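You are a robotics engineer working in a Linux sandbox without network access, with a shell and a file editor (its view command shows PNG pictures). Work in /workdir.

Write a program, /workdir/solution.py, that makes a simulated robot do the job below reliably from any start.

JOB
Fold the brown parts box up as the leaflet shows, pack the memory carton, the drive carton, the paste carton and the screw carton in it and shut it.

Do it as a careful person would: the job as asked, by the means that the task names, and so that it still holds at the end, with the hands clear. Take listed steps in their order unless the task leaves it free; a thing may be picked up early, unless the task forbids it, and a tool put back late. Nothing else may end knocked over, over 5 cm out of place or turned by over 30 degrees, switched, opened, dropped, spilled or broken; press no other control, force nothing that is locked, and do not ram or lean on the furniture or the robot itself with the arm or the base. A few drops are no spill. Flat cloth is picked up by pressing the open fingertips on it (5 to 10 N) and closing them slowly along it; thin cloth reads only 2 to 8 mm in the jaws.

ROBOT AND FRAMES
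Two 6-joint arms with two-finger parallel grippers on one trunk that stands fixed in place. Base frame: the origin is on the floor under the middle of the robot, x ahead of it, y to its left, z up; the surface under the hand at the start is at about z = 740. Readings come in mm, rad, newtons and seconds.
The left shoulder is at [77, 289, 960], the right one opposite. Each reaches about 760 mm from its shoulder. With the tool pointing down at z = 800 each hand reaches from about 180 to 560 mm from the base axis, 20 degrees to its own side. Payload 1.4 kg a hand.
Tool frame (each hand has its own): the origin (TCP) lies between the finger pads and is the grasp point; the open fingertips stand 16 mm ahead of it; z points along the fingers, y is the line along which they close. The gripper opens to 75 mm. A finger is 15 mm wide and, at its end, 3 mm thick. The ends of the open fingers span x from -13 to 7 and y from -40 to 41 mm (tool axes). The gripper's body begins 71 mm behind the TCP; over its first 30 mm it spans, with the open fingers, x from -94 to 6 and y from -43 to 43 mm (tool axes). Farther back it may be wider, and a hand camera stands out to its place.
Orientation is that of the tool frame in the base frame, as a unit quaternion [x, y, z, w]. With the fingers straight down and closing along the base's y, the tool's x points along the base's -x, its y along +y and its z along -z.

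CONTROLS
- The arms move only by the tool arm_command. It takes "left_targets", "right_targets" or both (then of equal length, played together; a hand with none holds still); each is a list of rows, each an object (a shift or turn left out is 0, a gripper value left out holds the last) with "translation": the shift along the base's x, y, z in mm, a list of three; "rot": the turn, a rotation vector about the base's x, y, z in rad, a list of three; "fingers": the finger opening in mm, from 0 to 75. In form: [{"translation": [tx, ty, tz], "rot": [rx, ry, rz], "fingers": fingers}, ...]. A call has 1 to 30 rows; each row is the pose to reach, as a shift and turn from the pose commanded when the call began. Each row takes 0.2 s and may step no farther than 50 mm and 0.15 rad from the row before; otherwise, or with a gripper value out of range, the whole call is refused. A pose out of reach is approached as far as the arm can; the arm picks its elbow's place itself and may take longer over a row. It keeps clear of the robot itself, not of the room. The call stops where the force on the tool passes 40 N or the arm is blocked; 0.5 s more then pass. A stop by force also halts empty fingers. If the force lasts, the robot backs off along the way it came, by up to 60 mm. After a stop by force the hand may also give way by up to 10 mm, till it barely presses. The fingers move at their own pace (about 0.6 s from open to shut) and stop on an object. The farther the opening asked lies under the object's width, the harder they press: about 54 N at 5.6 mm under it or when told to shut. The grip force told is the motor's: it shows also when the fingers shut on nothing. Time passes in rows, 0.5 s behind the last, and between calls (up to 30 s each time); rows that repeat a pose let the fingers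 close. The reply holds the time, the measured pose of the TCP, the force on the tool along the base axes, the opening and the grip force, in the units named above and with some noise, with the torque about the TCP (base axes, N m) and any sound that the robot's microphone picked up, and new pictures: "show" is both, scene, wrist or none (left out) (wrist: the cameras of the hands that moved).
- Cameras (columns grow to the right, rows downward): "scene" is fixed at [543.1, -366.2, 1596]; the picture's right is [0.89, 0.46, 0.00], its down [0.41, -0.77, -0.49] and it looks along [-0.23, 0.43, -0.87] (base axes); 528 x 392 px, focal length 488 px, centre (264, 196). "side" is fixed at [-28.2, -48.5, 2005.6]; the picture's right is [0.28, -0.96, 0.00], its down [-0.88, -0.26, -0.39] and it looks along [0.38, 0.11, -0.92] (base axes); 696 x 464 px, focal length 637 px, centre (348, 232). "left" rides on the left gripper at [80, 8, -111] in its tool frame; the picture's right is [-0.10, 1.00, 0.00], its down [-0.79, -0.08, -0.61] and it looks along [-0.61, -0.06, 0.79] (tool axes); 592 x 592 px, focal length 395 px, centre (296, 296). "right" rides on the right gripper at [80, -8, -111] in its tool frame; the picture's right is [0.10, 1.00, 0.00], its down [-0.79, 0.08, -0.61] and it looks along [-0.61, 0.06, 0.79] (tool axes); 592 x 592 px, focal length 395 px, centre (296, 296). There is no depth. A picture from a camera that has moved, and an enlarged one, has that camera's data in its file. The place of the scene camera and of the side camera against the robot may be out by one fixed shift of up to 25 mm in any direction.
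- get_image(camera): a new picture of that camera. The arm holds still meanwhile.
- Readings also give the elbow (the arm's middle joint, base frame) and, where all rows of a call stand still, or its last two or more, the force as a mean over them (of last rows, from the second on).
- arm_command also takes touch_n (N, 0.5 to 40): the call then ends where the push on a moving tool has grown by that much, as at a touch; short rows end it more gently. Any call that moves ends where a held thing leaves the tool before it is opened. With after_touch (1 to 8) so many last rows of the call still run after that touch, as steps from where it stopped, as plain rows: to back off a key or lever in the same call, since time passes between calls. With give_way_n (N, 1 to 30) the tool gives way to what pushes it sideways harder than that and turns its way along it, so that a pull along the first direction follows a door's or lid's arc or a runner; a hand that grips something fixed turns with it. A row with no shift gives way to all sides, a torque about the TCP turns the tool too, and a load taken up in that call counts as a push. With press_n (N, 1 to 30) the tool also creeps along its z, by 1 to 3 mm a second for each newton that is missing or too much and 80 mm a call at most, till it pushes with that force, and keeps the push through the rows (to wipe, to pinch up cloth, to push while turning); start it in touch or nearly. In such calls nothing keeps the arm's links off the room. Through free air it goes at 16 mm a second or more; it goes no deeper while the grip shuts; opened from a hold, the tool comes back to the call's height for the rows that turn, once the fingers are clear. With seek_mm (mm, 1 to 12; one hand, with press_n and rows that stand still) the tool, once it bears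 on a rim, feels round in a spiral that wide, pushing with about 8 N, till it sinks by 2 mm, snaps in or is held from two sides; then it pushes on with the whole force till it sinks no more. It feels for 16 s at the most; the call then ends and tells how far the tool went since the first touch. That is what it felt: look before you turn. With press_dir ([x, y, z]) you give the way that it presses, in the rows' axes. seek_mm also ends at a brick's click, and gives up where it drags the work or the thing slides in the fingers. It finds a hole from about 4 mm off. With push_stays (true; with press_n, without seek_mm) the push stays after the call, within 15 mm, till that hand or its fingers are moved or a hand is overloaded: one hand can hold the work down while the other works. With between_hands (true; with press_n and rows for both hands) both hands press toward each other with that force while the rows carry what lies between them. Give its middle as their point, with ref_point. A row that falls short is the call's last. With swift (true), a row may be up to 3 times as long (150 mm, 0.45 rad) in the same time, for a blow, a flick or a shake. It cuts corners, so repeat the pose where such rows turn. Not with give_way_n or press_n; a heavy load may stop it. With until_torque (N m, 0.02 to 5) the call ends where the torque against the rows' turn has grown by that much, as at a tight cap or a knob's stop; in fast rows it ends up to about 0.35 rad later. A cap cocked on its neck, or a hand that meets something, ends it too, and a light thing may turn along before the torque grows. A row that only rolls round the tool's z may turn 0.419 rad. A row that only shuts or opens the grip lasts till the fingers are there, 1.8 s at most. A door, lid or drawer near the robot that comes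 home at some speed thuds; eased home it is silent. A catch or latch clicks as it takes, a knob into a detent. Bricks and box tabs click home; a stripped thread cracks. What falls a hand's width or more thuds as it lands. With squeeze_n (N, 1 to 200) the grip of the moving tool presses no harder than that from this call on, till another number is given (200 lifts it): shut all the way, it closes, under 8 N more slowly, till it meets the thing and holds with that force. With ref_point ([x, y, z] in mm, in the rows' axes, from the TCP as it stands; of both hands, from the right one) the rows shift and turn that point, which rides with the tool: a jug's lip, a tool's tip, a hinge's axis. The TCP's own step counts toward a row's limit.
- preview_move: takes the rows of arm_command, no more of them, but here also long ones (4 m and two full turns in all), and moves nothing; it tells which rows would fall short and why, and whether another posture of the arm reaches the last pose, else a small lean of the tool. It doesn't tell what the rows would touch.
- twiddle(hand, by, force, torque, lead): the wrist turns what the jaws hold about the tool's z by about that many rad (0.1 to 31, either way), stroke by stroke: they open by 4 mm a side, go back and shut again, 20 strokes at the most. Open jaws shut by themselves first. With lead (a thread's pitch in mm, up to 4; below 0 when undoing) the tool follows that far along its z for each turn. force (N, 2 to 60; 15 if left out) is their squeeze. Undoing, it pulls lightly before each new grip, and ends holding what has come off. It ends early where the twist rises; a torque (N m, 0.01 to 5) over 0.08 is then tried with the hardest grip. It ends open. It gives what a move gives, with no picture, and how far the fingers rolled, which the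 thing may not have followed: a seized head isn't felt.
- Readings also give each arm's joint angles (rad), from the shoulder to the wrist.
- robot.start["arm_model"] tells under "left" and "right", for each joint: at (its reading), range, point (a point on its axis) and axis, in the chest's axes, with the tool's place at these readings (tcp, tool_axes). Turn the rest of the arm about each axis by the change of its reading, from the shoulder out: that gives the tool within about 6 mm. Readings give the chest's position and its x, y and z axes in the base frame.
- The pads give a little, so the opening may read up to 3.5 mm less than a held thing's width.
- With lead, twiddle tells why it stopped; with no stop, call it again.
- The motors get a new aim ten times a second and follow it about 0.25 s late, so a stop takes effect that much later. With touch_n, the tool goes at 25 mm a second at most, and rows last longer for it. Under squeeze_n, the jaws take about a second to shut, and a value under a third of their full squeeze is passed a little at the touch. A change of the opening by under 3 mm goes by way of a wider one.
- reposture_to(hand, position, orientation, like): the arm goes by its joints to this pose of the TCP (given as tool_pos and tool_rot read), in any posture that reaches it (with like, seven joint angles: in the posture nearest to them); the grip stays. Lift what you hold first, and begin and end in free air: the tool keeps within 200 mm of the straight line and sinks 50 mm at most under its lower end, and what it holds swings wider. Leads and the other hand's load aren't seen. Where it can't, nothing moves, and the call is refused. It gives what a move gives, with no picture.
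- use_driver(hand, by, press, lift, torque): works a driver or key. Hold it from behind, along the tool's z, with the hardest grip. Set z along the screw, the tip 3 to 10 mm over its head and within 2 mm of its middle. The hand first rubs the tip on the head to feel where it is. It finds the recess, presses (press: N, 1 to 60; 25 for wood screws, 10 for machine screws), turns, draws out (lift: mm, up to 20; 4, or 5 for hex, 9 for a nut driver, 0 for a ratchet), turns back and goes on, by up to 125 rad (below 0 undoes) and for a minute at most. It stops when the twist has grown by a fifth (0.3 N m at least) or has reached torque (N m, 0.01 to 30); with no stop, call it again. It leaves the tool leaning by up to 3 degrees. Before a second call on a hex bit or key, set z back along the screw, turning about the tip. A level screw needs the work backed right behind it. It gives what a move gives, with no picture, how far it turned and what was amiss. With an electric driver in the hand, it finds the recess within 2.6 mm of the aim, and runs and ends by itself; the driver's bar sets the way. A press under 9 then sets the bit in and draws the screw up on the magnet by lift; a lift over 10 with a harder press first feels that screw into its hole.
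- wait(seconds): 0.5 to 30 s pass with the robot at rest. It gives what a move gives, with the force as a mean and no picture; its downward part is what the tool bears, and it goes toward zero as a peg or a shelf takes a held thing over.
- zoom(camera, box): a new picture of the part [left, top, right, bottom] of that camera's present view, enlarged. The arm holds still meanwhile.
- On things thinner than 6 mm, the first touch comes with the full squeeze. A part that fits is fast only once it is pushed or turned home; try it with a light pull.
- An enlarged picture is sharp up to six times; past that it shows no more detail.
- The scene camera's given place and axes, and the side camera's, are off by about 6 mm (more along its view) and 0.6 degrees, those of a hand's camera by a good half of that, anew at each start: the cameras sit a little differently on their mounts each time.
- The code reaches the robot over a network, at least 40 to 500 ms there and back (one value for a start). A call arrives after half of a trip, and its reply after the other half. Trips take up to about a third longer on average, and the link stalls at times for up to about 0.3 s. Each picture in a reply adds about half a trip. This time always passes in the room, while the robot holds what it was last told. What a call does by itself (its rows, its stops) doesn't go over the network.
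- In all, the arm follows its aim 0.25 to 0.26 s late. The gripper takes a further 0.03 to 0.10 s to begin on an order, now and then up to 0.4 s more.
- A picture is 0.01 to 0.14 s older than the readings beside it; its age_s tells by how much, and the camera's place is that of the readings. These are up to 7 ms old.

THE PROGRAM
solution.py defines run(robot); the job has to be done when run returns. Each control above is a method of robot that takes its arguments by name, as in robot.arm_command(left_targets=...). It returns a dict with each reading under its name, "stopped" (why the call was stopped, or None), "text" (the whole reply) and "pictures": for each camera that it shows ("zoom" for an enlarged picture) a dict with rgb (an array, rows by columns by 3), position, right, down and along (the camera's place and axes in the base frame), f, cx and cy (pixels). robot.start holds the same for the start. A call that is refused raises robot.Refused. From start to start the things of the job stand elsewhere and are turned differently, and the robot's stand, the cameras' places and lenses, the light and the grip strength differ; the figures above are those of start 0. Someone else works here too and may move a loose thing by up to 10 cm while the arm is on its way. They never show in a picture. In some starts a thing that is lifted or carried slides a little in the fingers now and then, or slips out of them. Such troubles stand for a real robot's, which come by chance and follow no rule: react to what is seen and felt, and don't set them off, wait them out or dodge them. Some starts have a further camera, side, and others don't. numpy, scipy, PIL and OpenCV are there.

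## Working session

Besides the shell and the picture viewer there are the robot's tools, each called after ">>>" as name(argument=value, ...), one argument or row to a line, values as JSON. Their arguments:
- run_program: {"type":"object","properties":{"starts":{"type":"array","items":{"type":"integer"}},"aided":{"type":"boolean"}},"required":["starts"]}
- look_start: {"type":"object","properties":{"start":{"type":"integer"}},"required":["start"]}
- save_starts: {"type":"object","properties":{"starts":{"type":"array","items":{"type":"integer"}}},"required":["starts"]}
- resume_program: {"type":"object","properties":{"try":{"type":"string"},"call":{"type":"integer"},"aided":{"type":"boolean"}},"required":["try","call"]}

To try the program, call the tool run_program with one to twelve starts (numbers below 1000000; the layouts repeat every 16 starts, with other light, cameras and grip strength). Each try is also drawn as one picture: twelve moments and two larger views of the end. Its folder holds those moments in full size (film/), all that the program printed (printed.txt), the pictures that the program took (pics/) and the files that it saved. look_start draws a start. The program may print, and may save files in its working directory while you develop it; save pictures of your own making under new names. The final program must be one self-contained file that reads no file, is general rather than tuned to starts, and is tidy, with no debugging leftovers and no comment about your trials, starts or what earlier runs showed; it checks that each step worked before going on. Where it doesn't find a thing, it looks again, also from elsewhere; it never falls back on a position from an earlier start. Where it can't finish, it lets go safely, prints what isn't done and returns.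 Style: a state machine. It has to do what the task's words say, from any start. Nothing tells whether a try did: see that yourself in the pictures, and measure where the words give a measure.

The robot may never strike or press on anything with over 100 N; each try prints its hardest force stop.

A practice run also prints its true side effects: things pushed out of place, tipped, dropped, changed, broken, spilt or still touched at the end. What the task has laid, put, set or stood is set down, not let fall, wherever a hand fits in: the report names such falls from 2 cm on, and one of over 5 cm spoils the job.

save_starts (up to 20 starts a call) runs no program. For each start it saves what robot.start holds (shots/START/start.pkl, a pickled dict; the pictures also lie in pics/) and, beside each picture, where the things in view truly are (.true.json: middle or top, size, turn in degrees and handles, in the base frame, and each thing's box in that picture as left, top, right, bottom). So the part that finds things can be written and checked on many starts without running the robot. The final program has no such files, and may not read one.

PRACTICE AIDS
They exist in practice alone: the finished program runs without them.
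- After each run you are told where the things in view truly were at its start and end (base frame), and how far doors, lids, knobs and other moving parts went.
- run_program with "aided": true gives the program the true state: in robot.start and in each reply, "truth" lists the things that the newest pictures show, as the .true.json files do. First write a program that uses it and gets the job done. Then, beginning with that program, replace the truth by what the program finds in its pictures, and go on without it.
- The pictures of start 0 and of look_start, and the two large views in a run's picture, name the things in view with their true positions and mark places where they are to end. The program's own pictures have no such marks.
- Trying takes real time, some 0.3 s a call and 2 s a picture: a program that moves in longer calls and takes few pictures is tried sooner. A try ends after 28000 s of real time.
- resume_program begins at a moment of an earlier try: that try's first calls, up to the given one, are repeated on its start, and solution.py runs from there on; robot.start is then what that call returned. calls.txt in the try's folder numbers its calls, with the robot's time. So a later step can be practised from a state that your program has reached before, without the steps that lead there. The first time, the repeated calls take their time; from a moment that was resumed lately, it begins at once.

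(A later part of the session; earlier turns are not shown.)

```bash
cd /workdir && ls && wc -l src/*
```

```text
__pycache__
an.py
an2.py
an3.py
build.sh
dry.py
ds.py
ed.py
exp
fits.pkl
go.sh
lay.py
lib.py
mont.py
old
pics
rect.py
runs
s2.py
s3.py
seg.sh
shots
show.sh
solution.py
src
srch.py
start0
sum.sh
tfit.py
  138 src/a_geometry.py
  266 src/b_arm.py
   84 src/c_view.py
  239 src/d_box.py
   74 src/dev.py
  158 src/e_fit.py
   72 src/f_eyes.py
  368 src/g_fold.py
  102 src/i_job.py
 1501 total
```

```bash
cd /workdir && cat src/a_geometry.py src/b_arm.py
```

```text
"""Fold the brown parts box, pack the four cartons in it and shut it.

Lengths are in mm and angles in degrees, except joint angles and rotation vectors (rad).
A pose is a 4 x 4 matrix. "World" is the base frame with the table top at z = TABLE_Z.
"""
import math
import re
from collections import namedtuple
from contextlib import contextmanager
from functools import partial

import cv2
import numpy as np
from scipy.spatial.transform import Rotation

TABLE_Z = 740.0
TIP = 16.0  # the fingertips stand this far ahead of the TCP
FINGERTIPS = (0.0, 0.0, TIP)
HANDS = ("left", "right")
OTHER = {"left": "right", "right": "left"}
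X, Y, Z = np.eye(3)
DOWN = np.diag([-1.0, 1.0, -1.0])


class Trouble(Exception):
    """A step could not be done or did not have its effect."""


# ---------------------------------------------------------------- geometry

def vec(*values):
    return np.array(values, float)


def unit(v):
    v = np.asarray(v, float)
    return v / (np.linalg.norm(v, axis=-1, keepdims=True) + 1e-12)


def sind(angle):
    return np.sin(np.radians(angle))


def cosd(angle):
    return np.cos(np.radians(angle))


def wrap(angle, period=360.0):
    return (angle + period / 2) % period - period / 2


def from_rotvec(v):
    return cv2.Rodrigues(np.array(v, float))[0]


def to_rotvec(rot):
    return Rotation.from_matrix(rot).as_rotvec()


def angle_of(m):
    return math.degrees(math.acos(max(-1.0, min(1.0, (np.trace(m[:3, :3]) - 1) / 2))))


def turn(axis, angle):
    return from_rotvec(unit(axis) * np.radians(angle))


def pose(position=(0, 0, 0), rot=np.eye(3)):
    m = np.eye(4)
    m[:3, :3] = rot
    m[:3, 3] = position
    return m


def inverse(m):
    return pose(-m[:3, :3].T @ m[:3, 3], m[:3, :3].T)


def apply(m, points):
    return np.asarray(points, float) @ m[:3, :3].T + m[:3, 3]


def about(point, rot):
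    """The pose that turns space by rot about a point."""
    point = np.asarray(point, float)
    return pose(point - rot @ point, rot)


def nudge(six):
    """A pose from a shift and a rotation vector in degrees."""
    return pose(six[:3], from_rotvec(np.radians(six[3:6])))


def on_table(x, y, yaw):
    return pose((x, y, TABLE_Z), turn(Z, yaw))


def heading(v):
    return float(np.degrees(np.arctan2(v[1], v[0])))


def level(angle):
    """The level unit vector of a heading."""
    return vec(cosd(angle), sind(angle), 0)


def blend(a, b, share):
    rot = from_rotvec(share * to_rotvec(b[:3, :3] @ a[:3, :3].T)) @ a[:3, :3]
    return pose(a[:3, 3] + share * (b[:3, 3] - a[:3, 3]), rot)


def attitude(yaw, lean=0.0, toward=0.0):
    """Fingers down, turned by yaw, then leant so that they point toward a heading."""
    return turn(vec(sind(toward), -cosd(toward), 0), lean) @ turn(Z, yaw) @ DOWN


def astride(outward, camera, lean=0.0, inward=0.0):
    """Fingers that close along the heading outward, with the camera to its left (1) or right (-1).

    They point toward the camera's side by lean, and against the heading by inward.
    """
    return turn(level(outward + 90), inward) @ attitude(outward - 90 * camera, lean, outward + 90 * camera)


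def tip_at(point, rot, spot=FINGERTIPS):
    """The tool pose that puts a spot of the tool (by default the fingertips) on a point."""
    return pose(np.asarray(point, float) - rot @ np.asarray(spot, float), rot)


def block(xs, ys, zs):
    return np.array([(x, y, z) for x in xs for y in ys for z in zs], float)


def jacobian(function, x, step=0.01):
    value = function(x)
    return value, np.array([(function(x + step * e) - value) / step for e in np.eye(len(x))]).T


# ---------------------------------------------------------------- arms

class Arm:
    """Kinematics of one arm, and how its true pose differs from the one that it reads."""

    JOINTS = [0, 1, 3, 4, 5, 6]
    # Spread of the errors: joint offsets, base shift, camera mount, sag under the arm's weight.
    SPREAD = vec(0.7, 0.7, 0.7, 3, 3, 3, 20, 20, 12, 3, 3, 6, 0.4, 0.4, 0.4, 0.5, 0.5, 0.5)
    STIFFNESS = vec(350, 400, 330, 13, 13.5, 9)  # of the joints, N m / rad
    SHOULDER, UPPER, FORE, CRANK, WRIST = 20.0, 264.0, 252.3, 0.2402, 73.9
    HAND = vec(44.0, 0.0, 166.3)  # the TCP as seen from the middle of the wrist
    WALL = 412.0  # the wrist goes no farther left than this, where the room's wall may be near

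    def __init__(self, side, start):
        model = start["arm_model"][side]
        points = np.array(model["point"]) + start["chest position"]
        self.side = side
        self.base = np.round(vec(*points[0, :2], points[1, 2]))
        self.limits = np.array(model["range"])[self.JOINTS]
        self.errors = np.zeros(len(self.SPREAD))
        self.note(start)
        self.home = self.commanded = self.reading
        self.opening = self.width
        self.unsure = False  # a call that is cut short leaves the commanded pose a little in doubt
        self.mount = inverse(self.reading) @ camera_pose(start["pictures"][side])

    def note(self, reply):
        side = self.side
        self.reading = pose(reply[side + "_tool_pos"],
                            Rotation.from_quat(reply[side + "_tool_rot"]).as_matrix())
        self.force = np.array(reply[side + "_force"])
        self.width = reply[side + "_grip_width"]
        self.posture = list(reply[side + "_joint angles"])

    def skeleton(self, q):
        """The places of shoulder, elbow, wrist pitch and wrist, and the tool's pose."""
        out = vec(math.cos(q[0]), -math.sin(q[0]), 0)
        across = vec(-out[1], out[0], 0)
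        pitch = q[1] + q[2] + q[3]
        points = [self.base + self.SHOULDER * out]
        for length, angle in ((self.UPPER, q[1]), (self.FORE, q[1] + q[2] - self.CRANK), (self.WRIST, pitch)):
            link = math.sin(angle) * out + math.cos(angle) * Z
            points.append(points[-1] + length * link)
        x = math.cos(pitch) * out - math.sin(pitch) * Z
        y = math.sin(q[4]) * across + math.cos(q[4]) * link
        z = math.sin(q[4]) * link - math.cos(q[4]) * across
        rot = np.array([math.cos(q[5]) * x - math.sin(q[5]) * y, math.sin(q[5]) * x + math.cos(q[5]) * y, z]).T
        return np.array(points), pose(points[-1] + rot @ self.HAND, rot)

    def forward(self, q):
        return self.skeleton(q)[1]

    def joints(self, tool):
        """Joint angles for a tool pose; beyond its reach the arm is stretched out."""
        x, _, z = tool[:3, :3].T
        wrist = apply(tool, -self.HAND) - self.base
        out = unit(wrist * (1, 1, 0))
        pitch = math.atan2(z @ out, z[2]) % (2 * np.pi)
        ahead = wrist @ out - self.SHOULDER - self.WRIST * math.sin(pitch)
        up = wrist[2] - self.WRIST * math.cos(pitch)
        bend = (ahead ** 2 + up ** 2 - self.UPPER ** 2 - self.FORE ** 2) / (2 * self.UPPER * self.FORE)
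        bend = math.acos(max(-1.0, min(1.0, bend)))
        lift = math.atan2(ahead, up) - math.atan2(self.FORE * math.sin(bend),
                                                  self.UPPER + self.FORE * math.cos(bend))
        unrolled = math.cos(pitch) * out - math.sin(pitch) * Z
        return vec(-math.atan2(out[1], out[0]), lift, bend + self.CRANK, pitch - lift - bend - self.CRANK,
                   math.acos(max(-1.0, min(1.0, z[0] * out[1] - z[1] * out[0]))),
                   math.atan2(tool[:3, 1] @ unrolled, x @ unrolled))

    def offsets(self, q, errors):
        hand = (self.WRIST + 36 * math.sin(q[4])) * math.sin(q[1] + q[2] + q[3])
        fore = hand + self.FORE * math.sin(q[1] + q[2] - self.CRANK)
        levers = vec((fore + self.UPPER * math.sin(q[1])) / 400, fore / 300, hand / 150)
        return np.radians(errors[:6] + vec(0, *(errors[15:18] * levers), 0, 0))

    def true_pose(self, q, errors=None):
        """Where the tool truly is when the joints read q."""
        errors = self.errors if errors is None else errors
        return pose(errors[6:9]) @ self.forward(q + self.offsets(q, errors))

    def joints_for(self, target):
        """The joint readings that put the tool at a true pose."""
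        q = self.joints(pose(-self.errors[6:9]) @ target)
        return q - self.offsets(q - np.radians(self.errors[:6]), self.errors)

    def room(self, target):
        """How far the joints stay from their ends at a true pose; below 0 it is out of reach."""
        read = self.joints_for(target)
        both = np.array([read, read + self.offsets(read, self.errors)])
        return min((both - self.limits[:, 0]).min(), (self.limits[:, 1] - both).min(), both[:, 2].min() - 0.42,
                   (self.WALL - apply(target, -self.HAND)[1]) / 200)

    def slopes(self, q, spot):
        """How a spot of the tool moves with each joint."""
        return jacobian(lambda angles: apply(self.forward(angles), spot), q + self.offsets(q, self.errors), 1e-4)[1]

    def pushing(self, target, force, spot=FINGERTIPS):
        """The pose to ask for so that a spot of the tool, held up at target, pushes with a force."""
        q = self.joints_for(target)
        return self.true_pose(q + np.asarray(force, float) @ self.slopes(q, spot) / 1000 / self.STIFFNESS)

    @property
    def actual(self):
        return self.true_pose(self.joints(self.reading))

    @property
    def aim(self):
        return self.true_pose(self.joints(self.commanded))


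class Rig:
    """Moves the hands through true poses and takes the pictures."""

    def __init__(self, robot):
        self.robot = robot
        self.arms = {side: Arm(side, robot.start) for side in HANDS}
        self.scene = robot.start["pictures"]["scene"]
        self.scene_fix = np.eye(4)
        self.clicks = 0

    def rows(self, ways, step, swing):
        """Cut ways into rows of (pose as read, opening). A waypoint is a pose, an opening or both."""
        arms = self.arms
        now = {side: (arms[side].aim, arms[side].opening) for side in ways}
        rows = {side: [] for side in ways}
        for index in range(max(map(len, ways.values()))):
            goals, count = {}, 1
            for side, way in ways.items():
                target, opening = now[side]
                point = way[index] if index < len(way) else ()
                for item in point if isinstance(point, tuple) else (point,):
                    if np.ndim(item):
                        target = item
                    else:
                        opening = float(item)
                goals[side] = target, opening
                change = inverse(now[side][0]) @ target
                count = max(count, np.linalg.norm(change[:3, 3]) / step, angle_of(change) / swing)
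            count = math.ceil(count - 1e-6)
            for side, (target, opening) in goals.items():
                for k in range(1, count + 1):
                    between = blend(now[side][0], target, k / count)
                    if arms[side].room(between) < min(0.0, arms[side].room(now[side][0]) - 1e-3):
                        raise Trouble(f"the {side} hand can't reach {np.round(target[:3, 3])}")
                    rows[side].append((arms[side].forward(arms[side].joints_for(between)), opening))
            now = goals
        return rows

    def move(self, ways, step=35.0, swing=7.5, rest=0, laden=False, **options):
        """Play the hands' ways together, and repeat the last row rest times.

        Card that springs off a finger ends a call as if a load were lost; unless the hand is
        laden, the move then goes on.
        """
        rows = self.rows(ways, step, swing)
        rows = {side: way + way[-1:] * rest for side, way in rows.items()}
        left = len(next(iter(rows.values())))
        standing = {side: (arm.commanded, arm.opening) for side, arm in self.arms.items()}
        while left:
            played, slipped = self.send({side: way[-left:][:30] for side, way in rows.items()}, options)
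            left -= played
            if slipped and laden:
                raise Trouble("the load left the fingers")
            if slipped:
                left = max(left, 1)
                rows = {side: rows.get(side, [standing[side]] * left) for side in HANDS}

    def send(self, rows, options):
        """One call. Returns how many rows were played, and whether something left the fingers."""
        call = dict(options)
        for side, way in rows.items():
            origin = self.arms[side].commanded
            call[side + "_targets"] = [
                {"translation": (target[:3, 3] - origin[:3, 3]).tolist(),
                 "rot": to_rotvec(target[:3, :3] @ origin[:3, :3].T).tolist(),
                 "fingers": float(np.clip(opening, 0, 75))} for target, opening in way]
        reply = self.robot.arm_command(**call)
        self.clicks += reply["text"].count("click")
        slip = re.search(r"row (\d+).*left the tool", reply["text"])
        whole = not reply["stopped"] and "out of reach" not in reply["text"]
        for side, arm in self.arms.items():
            before = arm.reading
            arm.note(reply)
            if side in rows:
                arm.commanded, arm.opening = rows[side][-1]
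            if reply["stopped"] or (side in rows and not whole):
                arm.commanded, arm.unsure = arm.reading if side in rows else before, True
        if not (whole or slip):
            raise Trouble(f"a move of the {' and '.join(rows)} hand was cut short")
        return min(len(way), int(slip[1]) if slip else 30), bool(slip)

    def settle(self, side):
        """In free air, make the commanded pose known again by naming it outright."""
        arm = self.arms[side]
        reply = self.robot.reposture_to(hand=side, position=arm.commanded[:3, 3].tolist(), like=arm.posture,
                                        orientation=Rotation.from_matrix(arm.commanded[:3, :3]).as_quat().tolist())
        arm.note(reply)
        arm.unsure = False

    def wait(self, seconds):
        reply = self.robot.wait(seconds=seconds)
        for arm in self.arms.values():
            arm.note(reply)

    def lift(self, side, height):
        """Ease off and go straight up from where the hand has got to."""
        now = self.arms[side].actual
        self.move({side: [now, self.raised(side, now, height)]}, step=12)

    def raised(self, side, low, height):
        """A pose that much higher, leant outward as far as the arm needs to reach it."""
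        arm, high = self.arms[side], pose(height * Z) @ low
        axis = np.cross(high[:3, 3] - arm.base, Z)
        for lean in range(0, 40, 3):
            leant = about(apply(high, FINGERTIPS), turn(axis, lean)) @ high
            if arm.room(leant) >= min(0.05, arm.room(low)):
                return leant
        return high

    def swing_way(self, side, begin, end):
        """Poses from one to another with the joints turning evenly, the tips no lower than the ends."""
        arm = self.arms[side]
        first, last = arm.joints_for(begin), arm.joints_for(end)
        lowest = min(apply(begin, FINGERTIPS)[2], apply(end, FINGERTIPS)[2])
        for count in range(1, 90):
            way = [arm.true_pose(q) for q in np.linspace(first, last, count + 1)]
            changes = [inverse(a) @ b for a, b in zip(way, way[1:])]
            if all(np.linalg.norm(c[:3, 3]) < 33 and angle_of(c) < 7.4 for c in changes):
                break
        raised = [pose(Z * max(0.0, lowest - apply(p, FINGERTIPS)[2])) @ p for p in way]
        return [a if arm.room(a) >= 0 else b for a, b in zip(raised, way)][1:]

    def travel(self, side, target, opening=None, height=75.0):
        """Rise to a height over the table, cross over and come down to a pose in free air."""
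        arm = self.arms[side]
        begin, end = (self.raised(side, low, max(0.0, TABLE_Z + height - apply(low, FINGERTIPS)[2]))
                      for low in (arm.aim, target))
        opening = arm.opening if opening is None else opening
        way = [begin] + [(p, opening) for p in self.swing_way(side, begin, end)] + [target]
        self.move({side: way})

    def hand_view(self, side):
        arm = self.arms[side]
        picture = self.robot.get_image(camera=side)["pictures"][side]
        arm.reading = camera_pose(picture) @ inverse(arm.mount)
        view = View(picture, arm.actual @ arm.mount @ nudge(arm.errors[9:15]), side)
        view.hide_robot(self.arms)
        return view

    def scene_view(self, centre=None, size=None):
        """The scene camera's picture, or an enlarged part of it, size wide around a point."""
        where = camera_pose(self.scene) @ self.scene_fix
        if centre is None:
            picture = self.robot.get_image(camera="scene")["pictures"]["scene"]
        else:
            whole = vec(*self.scene["rgb"].shape[1::-1])
            pixel, depth = View(self.scene, where).project(centre)
            half = whole / 2 * min(1.0, size * self.scene["f"] / depth / whole[1])
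            pixel = np.clip(pixel, half, whole - half)
            box = [int(round(v)) for v in (*(pixel - half), *(pixel + half))]
            picture = self.robot.zoom(camera="scene", box=box)["pictures"]["zoom"]
        view = View(picture, where)
        view.hide_robot(self.arms)
        return view
```

```bash
cd /workdir && cat src/c_view.py src/d_box.py src/e_fit.py
```

```text
# ---------------------------------------------------------------- pictures

def camera_pose(picture):
    axes = np.c_[picture["right"], picture["down"], picture["along"]]
    return pose(picture["position"], Rotation.from_matrix(axes).as_matrix())


def gripper_solids(width):
    """Convex pieces of a gripper in its tool frame; the last two are its motor and its camera."""
    sections = ((16, -5, 3), (-8, -28, 7), (-36, -56, 18), (-48, -94, 23), (-62, -94, 23))
    solids = []
    for sign in (-1, 1):
        rings = [block((back, 6.5), (sign * width / 2, sign * (width / 2 + thick)), (z,))
                 for z, back, thick in sections]
        solids += [np.r_[a, b] for a, b in zip(rings, rings[1:])]
    reach = max(43, width / 2 + 23)
    return solids + [block((-94, 6), (-reach, reach), (-66, -57)), block((-94, 6), (-43, 43), (-82, -62)),
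                     block((-74, -15), (-29, 29), (-185, -82)), block((-15, 100), (-20, 20), (-130, -100))]


class View:
    """A picture with the true pose of its camera."""

    def __init__(self, picture, where, side=None):
        self.rgb = picture["rgb"]
        self.pose = where
        self.side = side
        self.f = picture["f"]
        self.centre = vec(picture["cx"], picture["cy"]) - 0.5
        self.smooth = cv2.GaussianBlur(self.rgb.astype(np.float32), (0, 0), 0.7)
        red, _, blue = cv2.split(self.smooth)
        self.brown = (red - blue) / (red + blue + 20)
        self.clear = np.ones(self.rgb.shape[:2], np.uint8)

    def project(self, points):
        """Pixels and depths of world points."""
        return self.project_local(apply(inverse(self.pose), points))

    def project_local(self, points):
        depth = points[..., 2]
        return self.centre + self.f * points[..., :2] / np.maximum(depth, 5.0)[..., None], depth

    def on_level(self, pixels, z):
        """The world points at height z that these pixels show."""
        pixels = (np.asarray(pixels, float) - self.centre) / self.f
        rays = np.concatenate([pixels, np.ones_like(pixels[..., :1])], -1) @ self.pose[:3, :3].T
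        return self.pose[:3, 3] + rays * ((z - self.pose[2, 3]) / np.minimum(rays[..., 2:], -1e-3))

    def hide_robot(self, arms):
        """Mark the pixels that the arms cover."""
        for side, arm in arms.items():
            own, tool = side == self.side, arm.actual
            solids = [apply(tool, solid) for solid in gripper_solids(arm.width)]
            if own:
                solids = solids[:-2]
            else:
                joints = arm.skeleton(arm.joints(tool))[0]
                ball = block((-32, 32), (-32, 32), (-32, 32))
                solids += [np.r_[a + ball, b + ball] for a, b in zip(joints, joints[1:])]
            for solid in solids:
                pixels, depth = self.project(solid)
                if (depth > 15).sum() > 2:
                    hull = cv2.convexHull(np.clip(pixels[depth > 15], -9000, 9000).astype(np.int32))
                    cv2.fillConvexPoly(self.clear, hull, 0)
                    rim = (4 if own else 8) * self.f / max(depth.mean(), 100)
                    cv2.polylines(self.clear, [hull], True, 0, int(rim) + 1)

    @staticmethod
    def sample(image, pixels, border=cv2.BORDER_REPLICATE):
        grid = np.asarray(pixels, np.float32)
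        flat = grid.reshape(len(grid), -1, 2)
        values = cv2.remap(image, flat[..., 0], flat[..., 1], cv2.INTER_LINEAR, borderMode=border)
        return values.reshape(grid.shape[:-1] + image.shape[2:])

    def shows(self, points):
        pixels, depth = self.project(points)
        return (depth > 25) & (self.sample(self.clear, pixels, cv2.BORDER_CONSTANT) > 0)

    def from_above(self, image, xs, ys, z):
        """An image laid out on a level grid (rows along y), and where the grid is in view."""
        grid = np.stack([*np.meshgrid(xs, ys), np.full((len(ys), len(xs)), z)], -1)
        return self.sample(image, self.project(grid)[0]), self.shows(grid)


# ---------------------------------------------------------------- the box

CARD = 3.0  # thickness of the board


def mirrored(half):
    return half + [(-u, v) for u, v in reversed(half)]


def die_cut():
    """The panels as name: (parent, point on the crease, axis that folds it up, outline).

    The box frame has its origin under the middle of the floor, x toward the right side and
    y toward the lid.
    """
    panels = {
        "floor": (None, None, None, mirrored([(86.7, -71.5), (86.7, 71.5)])),
        "front wall": ("floor", (0, -71.5), -X, mirrored([(86.2, -120.5), (86.2, -71.5)])),
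        "wall top": ("front wall", (0, -120.5), -X, mirrored([(82.5, -127.5), (82.5, -120.5)])),
        "inner wall": ("wall top", (0, -127.5), -X, mirrored(
            [(29, -172.7), (31, -175.8), (63, -175.8), (65, -172.7), (80.5, -172.7), (82.5, -127.5)])),
        "back wall": ("floor", (0, 71.5), X, mirrored([(86.4, 71.5), (86.4, 121)])),
        "lid": ("back wall", (0, 121), X, mirrored([(81.5, 121), (81.5, 253)])),
        "lid flap": ("lid", (0, 253), X, mirrored([(76.5, 253), (65.5, 294)])),
    }
    for side, s in (("left", -1), ("right", 1)):
        ear = [(89.5, 68), (134, 68), (134, 104.5), (123.5, 125), (89.5, 125)]
        wing = [(81.5, 128), (92, 131), (101, 138.5), (113, 153), (122.5, 173), (122.5, 231), (81.5, 246)]
        for name, parent, crease, axis, outline in (
                ("side", "floor", (86.7, 0), -s * Y, [(86.7, -68), (135.5, -68), (135.5, 68), (86.7, 68)]),
                ("front ear", side + " side", (0, -68), -X, [(u, -v) for u, v in reversed(ear)]),
                ("back ear", side + " side", (0, 68), X, ear),
                ("lid wing", "lid", (81.5, 0), -s * Y, wing)):
            panels[f"{side} {name}"] = (parent, (s * crease[0], crease[1]), axis,
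                                        [(s * u, v) for u, v in outline[::s]])
    return panels


PANELS = die_cut()
SLOTS = [[(a, -62), (b, -62), (b, -66.5), (a, -66.5)] for a, b in ((29, 65.5), (-65.5, -29))]


def cut_edges(spacing=4.0):
    """Points along the blank's cut edges: place, outward normal and panel of each."""
    points, normals, owners = [], [], []
    for name, (_, _, _, outline) in PANELS.items():
        creases = [(vec(*at), axis[:2]) for other, (parent, at, axis, _) in PANELS.items()
                   if parent and name in (other, parent)]
        for ring in [outline] + (SLOTS if name == "floor" else []):
            for a, b in zip(np.array(ring, float), np.roll(np.array(ring, float), -1, 0)):
                length, along = np.linalg.norm(b - a), unit(b - a)
                out = vec(along[1], -along[0])
                if length < 8 or any(abs(out @ axis) + abs((a - at) @ out) < 0.01 for at, axis in creases):
                    continue
                for distance in np.linspace(3, length - 3, max(2, int(length / spacing))):
                    points.append((*(a + distance * along), 0))
                    normals.append((*out, 0))
                    owners.append(name)
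    return np.array(points), np.array(normals), np.array(owners)


EDGE_POINTS, EDGE_NORMALS, EDGE_OWNERS = cut_edges()


def panel_poses(angles):
    """For each panel, the pose that takes its points on the flat blank into the box frame."""
    poses = {"floor": np.eye(4)}
    for name, (parent, crease, axis, _) in PANELS.items():
        if parent:
            fold = from_rotvec(axis * np.radians(angles.get(name, 0.0)))
            poses[name] = poses[parent] @ about((*crease, CARD / 2), fold)
    return poses


def panel_map():
    """A picture of the flat blank, at two cells to the mm, that holds each panel's number."""
    picture = np.full((1024, 600), -1, np.int8)
    for number, (_, _, _, outline) in enumerate(PANELS.values()):
        cv2.fillPoly(picture, [np.round(2 * np.array(outline) + (300, 400)).astype(np.int32)], number)
    return picture


PANEL_MAP = panel_map()


def panel_at(points):
    """The numbers of the panels under points of the flat blank, or -1."""
    return PANEL_MAP[np.clip(2 * points[..., 1] + 400.5, 0, 1023).astype(int),
                     np.clip(2 * points[..., 0] + 300.5, 0, 599).astype(int)]


def on_panel(name, points):
    return panel_at(points) == list(PANELS).index(name)


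class Box:
    """Where the box is (x, y, yaw), and how far each of its creases is bent."""

    def __init__(self):
        self.place = None
        self.angles = {name: 0.0 for name in PANELS if name != "floor"}

    @property
    def pose(self):
        return on_table(*self.place)

    @property
    def curl(self):
        """How far the inner wall is turned against the front wall."""
        return self.angles["wall top"] + self.angles["inner wall"]

    def corners(self):
        """For each panel, the corners of its outline in the box frame."""
        return {name: apply(panel, [(u, v, CARD / 2) for u, v in PANELS[name][3]])
                for name, panel in panel_poses(self.angles).items()}

    def clearance(self, side):
        """The height at which a hand passes over the box. The right one stays in front of the lid."""
        return max(75.0, *(corners[:, 2].max() + 24 for name, corners in self.corners().items()
                           if side == "left" or "lid" not in name))


def match_blank(view, centre, reach, yaws, cell=4.0):
    """Where the flat blank's outline fits a picture best: (score, x, y, yaw)."""
    half = int(330 / cell)
    span = np.arange(-half - int(reach / cell), half + int(reach / cell) + 1) * cell
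    brown, seen = view.from_above(view.brown, centre[0] + span, centre[1] + span, TABLE_Z + CARD)
    brown = cv2.GaussianBlur(np.clip(brown, -0.1, 0.3), (0, 0), 1.5)
    seen = cv2.erode(seen.astype(np.uint8), np.ones((5, 5), np.uint8))
    slope = np.dstack([cv2.Sobel(brown, cv2.CV_32F, 1, 0), cv2.Sobel(brown, cv2.CV_32F, 0, 1)])
    slope *= seen[..., None]
    best = (-np.inf,)
    for yaw in yaws:
        shape = np.zeros((2 * half + 1,) * 2, np.float32)
        for _, _, _, outline in PANELS.values():
            corners = np.array(outline) @ turn(Z, yaw)[:2, :2].T / cell + half
            cv2.fillPoly(shape, [np.round(corners).astype(np.int32)], 1.0)
        pattern = np.dstack([cv2.Sobel(shape, cv2.CV_32F, 1, 0), cv2.Sobel(shape, cv2.CV_32F, 0, 1)])
        _, score, _, (column, row) = cv2.minMaxLoc(cv2.matchTemplate(slope, pattern, cv2.TM_CCORR))
        best = max(best, (score, centre[0] + span[column + half], centre[1] + span[row + half], yaw))
    return best


def sight_blank(view, guess, searches=(24, 16, 12, 8, 6, 4, 4)):
    """Fit the flat blank's edges. Returns its pose in the camera's frame, the weight matrix of
    that pose (for a nudge of the camera) and how many edge points agree with it."""
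    seen = inverse(view.pose) @ guess
    for search in searches:
        points = EDGE_POINTS.copy()
        points[((inverse(seen)[:3, 3] - points) * EDGE_NORMALS).sum(1) < 0, 2] = CARD
        local = apply(seen, points)
        pixels, depth = view.project_local(local)
        along = view.project_local(apply(seen, points + np.cross(EDGE_NORMALS, Z)))[0] - pixels
        across = unit(np.c_[along[:, 1], -along[:, 0]])
        steps = np.arange(-search - 1, search + 1.1, 0.5)
        profile = view.sample(view.brown, pixels[:, None] + steps[:, None] * across[:, None])
        drop, steps = profile[:, :-4] - profile[:, 4:], steps[2:-2]
        pick = (drop * (1 - 0.4 * np.abs(steps) / search)).argmax(1)
        found = pixels + across * steps[pick, None]
        use = ((depth > 30) & (drop[np.arange(len(pick)), pick] > 0.06)
               & (view.sample(view.clear, found, cv2.BORDER_CONSTANT) > 0))
        if use.sum() < 20:
            return seen, np.zeros((6, 6)), 0

        def misses(six):
            moved = view.project_local(apply(nudge(six), local[use]))[0]
            return ((moved - found[use]) * across[use]).sum(1)

        six = np.zeros(6)
        for _ in range(5):
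            miss, slope = jacobian(misses, six)
            weighted = slope.T / (1 + (6 * miss / search) ** 2)
            six -= np.linalg.solve(weighted @ slope + 0.02 * np.eye(6), weighted @ miss)
        seen = nudge(six) @ seen
    good = np.abs(miss) < 1.2
    spread = 4 * np.linalg.inv(slope[good].T @ slope[good] + 1e-4 * np.eye(6))
    spread += np.diag(vec(0.8, 0.8, 0.8, 0.2, 0.2, 0.2) ** 2)
    return seen, np.linalg.cholesky(np.linalg.inv(spread)).T, int(good.sum())


def finger_peaks(width):
    """The points of the two fingers that stand highest in the hand's picture."""
    return block((4.5,), (-width / 2 - 2, width / 2 + 2), (17.0,))


def sight_fingers(arm, views):
    """The rays to the open fingers' peaks, which stay dark in all pictures, or None."""
    light = np.max([view.smooth[..., 0] for view in views], axis=0)
    view, peaks = views[0], []
    expected = view.project_local(apply(inverse(arm.mount), finger_peaks(arm.width)))[0]
    for pixel in expected:
        corner = np.round(pixel - (45, 40)).astype(int)
        patch = light[corner[1]:corner[1] + 85, corner[0]:corner[0] + 90]
        behind, finger = np.median(patch[:40]), np.percentile(patch[-12:], 6)
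        dark = (patch < 0.45 * behind + 0.55 * finger).astype(np.uint8)
        _, labels, stats, _ = cv2.connectedComponentsWithStats(dark)
        if behind < 1.4 * finger or len(stats) < 2:
            return None
        rows, columns = np.nonzero(labels == 1 + stats[1:, cv2.CC_STAT_AREA].argmax())
        peaks.append(corner + vec(columns[rows <= rows.min() + 2].mean(), rows.min() - 0.5))
    shifts = peaks - expected
    if np.abs(shifts).max() > 34 or (np.abs(shifts[0] - shifts[1]) > (36, 7)).any():
        return None
    return (peaks - view.centre) / view.f


def calibrate(arms, sightings, fingers, place):
    """Find both arms' errors from what the hands saw. Returns the flat blank's place, and how
    far each sighting is from agreeing with it."""
    count = len(Arm.SPREAD)

    def split(x):
        return {side: x[3 + i * count:3 + (i + 1) * count] * Arm.SPREAD for i, side in enumerate(HANDS)}

    def misses(x):
        errors, blank, out = split(x), on_table(*x[:3]), [x[3:], (x[:3] - place) / 100]
        for side, arm in arms.items():
            out.append((arm.true_pose(arm.joints(arm.home), errors[side]) - arm.home)[:3, 3] / 5)
        for side, width, rays in fingers:
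            peaks = apply(inverse(arms[side].mount @ nudge(errors[side][9:15])), finger_peaks(width))
            out.append((peaks[:, :2] / peaks[:, 2:] - rays).ravel() / vec(0.002, 0.005, 0.002, 0.005))
        for side, q, seen, weight in sightings:
            arm, error = arms[side], errors[side]
            gap = inverse(arm.true_pose(q, error) @ arm.mount @ nudge(error[9:15])) @ blank @ inverse(seen)
            out.append(weight @ np.r_[gap[:3, 3], np.degrees(cv2.Rodrigues(gap[:3, :3])[0].ravel())])
        return np.concatenate(out)

    x = np.concatenate([place] + [arms[side].errors / Arm.SPREAD for side in HANDS])
    first = len(x) + 6 + 4 * len(fingers)
    for tolerance in (100, 10, 4, 4):
        miss, slope = jacobian(misses, x)
        size = np.linalg.norm(miss[first:].reshape(-1, 6), axis=1)
        weighted = slope.T * np.r_[np.ones(first), np.repeat(1 / (1 + (size / tolerance) ** 2), 6)]
        x = x - np.linalg.solve(weighted @ slope, weighted @ miss)
    for side, errors in split(x).items():
        arms[side].errors = errors
    return x[:3], size


# ---------------------------------------------------------------- the box in pictures

def rims(spacing=7.0):
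    """Points round every panel: (place, direction, outward normal, face normal), and the panel's number."""
    frames, owners = [], []
    for number, (_, _, _, outline) in enumerate(PANELS.values()):
        for a, b in zip(np.array(outline, float), np.roll(np.array(outline, float), -1, 0)):
            count, along = round(np.linalg.norm(b - a) / spacing), unit(b - a)
            for share in (np.arange(count) + 0.5) / max(count, 1):
                frames.append([(*(a + share * (b - a)), CARD / 2, 1), (*along, 0, 0),
                               (along[1], -along[0], 0, 0), (0, 0, 1, 0)])
                owners.append(number)
    return np.array(frames).transpose(0, 2, 1), np.array(owners)


RIMS, RIM_OWNERS = rims()


def dot(a, b):
    return np.einsum("...i,...i->...", a, b)


def contours(panels, eye):
    """The edges of the folded box that show from a point, all in the box frame: points on them,
    points just beside them, and whether no other card lies behind them."""
    points, along, outward, face = (panels[RIM_OWNERS, :3] @ RIMS).transpose(2, 0, 1)
    aside = unit(np.cross(along, points - eye))
    aside *= np.sign(dot(aside, outward))[:, None]
    points = points + face * np.sign(dot(aside, face))[:, None] * CARD / 2
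    beside = points + 2 * aside
    flat = (np.r_[[eye], beside] - panels[:, None, :3, 3]) @ panels[:, :3, :3]
    origin, target = flat[:, :1], flat[:, 1:]
    share = origin[..., 2] / (origin[..., 2] - target[..., 2] + 1e-9)
    met = panel_at(origin + share[..., None] * (target - origin)) == np.arange(len(panels))[:, None]
    shown = ~(met & ((share < 1) | (np.abs(target[..., 2]) < 5))).any(0)
    return points[shown], beside[shown], ~met.any(0)[shown]


class Edges:
    """How well lines in a picture pass for edges of card, at one degree of blur."""

    def __init__(self, view, blur):
        self.view, self.blur = view, blur
        layers = []
        for layer, gain in ((np.log(view.smooth.sum(2) + 30), 3.5), (view.brown.clip(-0.15, 0.25), 9.0)):
            layer = cv2.GaussianBlur(layer, (0, 0), blur) * (gain * math.hypot(blur, 1))
            layers += [cv2.Sobel(layer, cv2.CV_32F, 1, 0), cv2.Sobel(layer, cv2.CV_32F, 0, 1)]
        self.slopes = np.dstack(layers)

    def rate(self, points, beside, outer):
        """From -1 to 1 for each world point; 0 where it is out of sight."""
        view = self.view
        pixels = view.project(points)[0]
        across = unit(view.project(beside)[0] - pixels)
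        slopes = view.sample(self.slopes, pixels)
        shade, colour = dot(slopes[..., :2], across), -dot(slopes[..., 2:], across)
        shade = shade ** 2 / (dot(slopes[..., :2], slopes[..., :2]) + 1)
        colour = colour * np.abs(colour) / (dot(slopes[..., 2:], slopes[..., 2:]) + 6)
        inside = view.sample(view.brown, pixels - (2 + self.blur) * across)
        rating = np.where(outer, colour + 0.2 * shade - 0.25, 0.8 * shade - 0.25) - np.interp(inside, (0, 0.1), (0.4, 0))
        return rating * view.sample(view.clear, pixels, cv2.BORDER_CONSTANT)


def shapes(name):
    """The ways in which the creases of a panel may be bent."""
    if name == "front wall":
        return [{name: wall, "wall top": max(0.0, 0.5 * curl - 10), "inner wall": min(curl, 0.5 * curl + 10)}
                for wall in range(0, 91, 3) for curl in range(0, 181, 6) if curl < 40 + 2 * wall]
    if name == "back wall":
        return [{name: wall, "lid": lid} for wall in range(0, 91, 3) for lid in range(-3, 97, 3) if lid < 25 + wall]
    return [{name: angle} for angle in range(-50 if "ear" in name else 0, 131, 2)]


class BoxFit:
    """Fits the box's place and creases to some views. Each view may differ a little about the place."""

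    def __init__(self, box, views):
        self.box, self.views = box, views
        self.coarse, self.fine = ([Edges(view, blur) for view in views] for blur in (2.5, 0.8))
        self.places = [box.place.copy() for _ in views]
        self.angles = dict(box.angles)

    def outlines(self, angles):
        panels = np.array(list(panel_poses(angles).values()))
        return [contours(panels, apply(inverse(on_table(*place)), view.pose[:3, 3]))
                for view, place in zip(self.views, self.places)]

    @staticmethod
    def rate(edges, outline, places):
        """The ratings of an outline's points, for each of some places."""
        poses = np.array([on_table(*place)[:3].T for place in places])
        points, beside = (part @ poses[:, :3] + poses[:, 3:] for part in outline[:2])
        return edges.rate(points, beside, outline[2])

    def shift(self, reach, swing):
        """Try all places within a reach and a turn."""
        span = np.arange(-reach, reach + 1, 5)
        places = np.mean(self.places, 0) + block(span, span, np.arange(-swing, swing + 1, 2))
        outlines = [[part[outline[2]][::2] for part in outline] for outline in self.outlines(self.angles)]
        scores = [sum(self.rate(edges, outline, some).sum(1) for edges, outline in zip(self.coarse, outlines))
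                  for some in np.array_split(places, len(places) // 2000 + 1)]
        self.places = [places[np.concatenate(scores).argmax()]] * len(self.views)

    def settle(self):
        """Let each view find its own best place nearby."""
        middle = np.mean(self.places, 0)
        for index, outline in enumerate(self.outlines(self.angles)):
            for size in (1.6, 1.6, 0.8, 0.4, 0.2):
                places = self.places[index] + size * block((-1, 0, 1), (-1, 0, 1), (-0.4, 0, 0.4))
                strays = (((places - middle) * (1, 1, 3)) ** 2).sum(1)
                self.places[index] = places[(self.rate(self.fine[index], outline, places).sum(1) - strays / 3).argmax()]

    def bend(self, changes, maps):
        """Take the best of some changes of the creases. What doesn't show is left as it was."""
        def score(angles):
            moved = sum(min(abs(angle - self.box.angles[name]), 12) for name, angle in angles.items())
            return sum(self.rate(edges, outline, [place]).sum()
                       for edges, outline, place in zip(maps, self.outlines(angles), self.places)) - 0.15 * moved

        self.angles = max(({**self.angles, **change} for change in [{}] + changes), key=score)

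    def polish(self, steps):
        self.settle()
        follower = {"front wall": "inner wall", "wall top": "inner wall", "back wall": "lid"}
        for name in self.angles:
            changes = [{name: self.angles[name] + sign * step} for step in steps for sign in (-1, 1)]
            if name in follower:
                total = self.angles[name] + self.angles[follower[name]]
                changes += [{**change, follower[name]: total - change[name] - (change[name] - self.angles[name]) / 2}
                            for change in changes]
            self.bend([change for change in changes if change[name] > -2 or "ear" in name], self.fine)

    def agreement(self):
        """For each view, the sum of the outline's ratings and how many of its points are in sight."""
        ratings = [self.rate(edges, outline, [place])[0][outline[2]]
                   for edges, outline, place in zip(self.fine, self.outlines(self.angles), self.places)]
        return np.array([(rating.sum(), np.count_nonzero(rating)) for rating in ratings])

    @property
    def quality(self):
        total, count = self.agreement().sum(0)
        return total / max(count, 40)

    @property
    def place(self):
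        return np.average(self.places, 0, self.agreement()[:, 0].clip(1e-3) ** 2)

    def run(self, worked, reach=20, swing=8):
        """Fit afresh after some panels were worked on."""
        self.shift(reach, swing)
        self.settle()
        for name in worked:
            self.bend(shapes(name), self.coarse if "wall" in name else self.fine)
        self.polish((2, 4, 6, 9, 12))
        self.polish((1, 2, 4))
        return self
```

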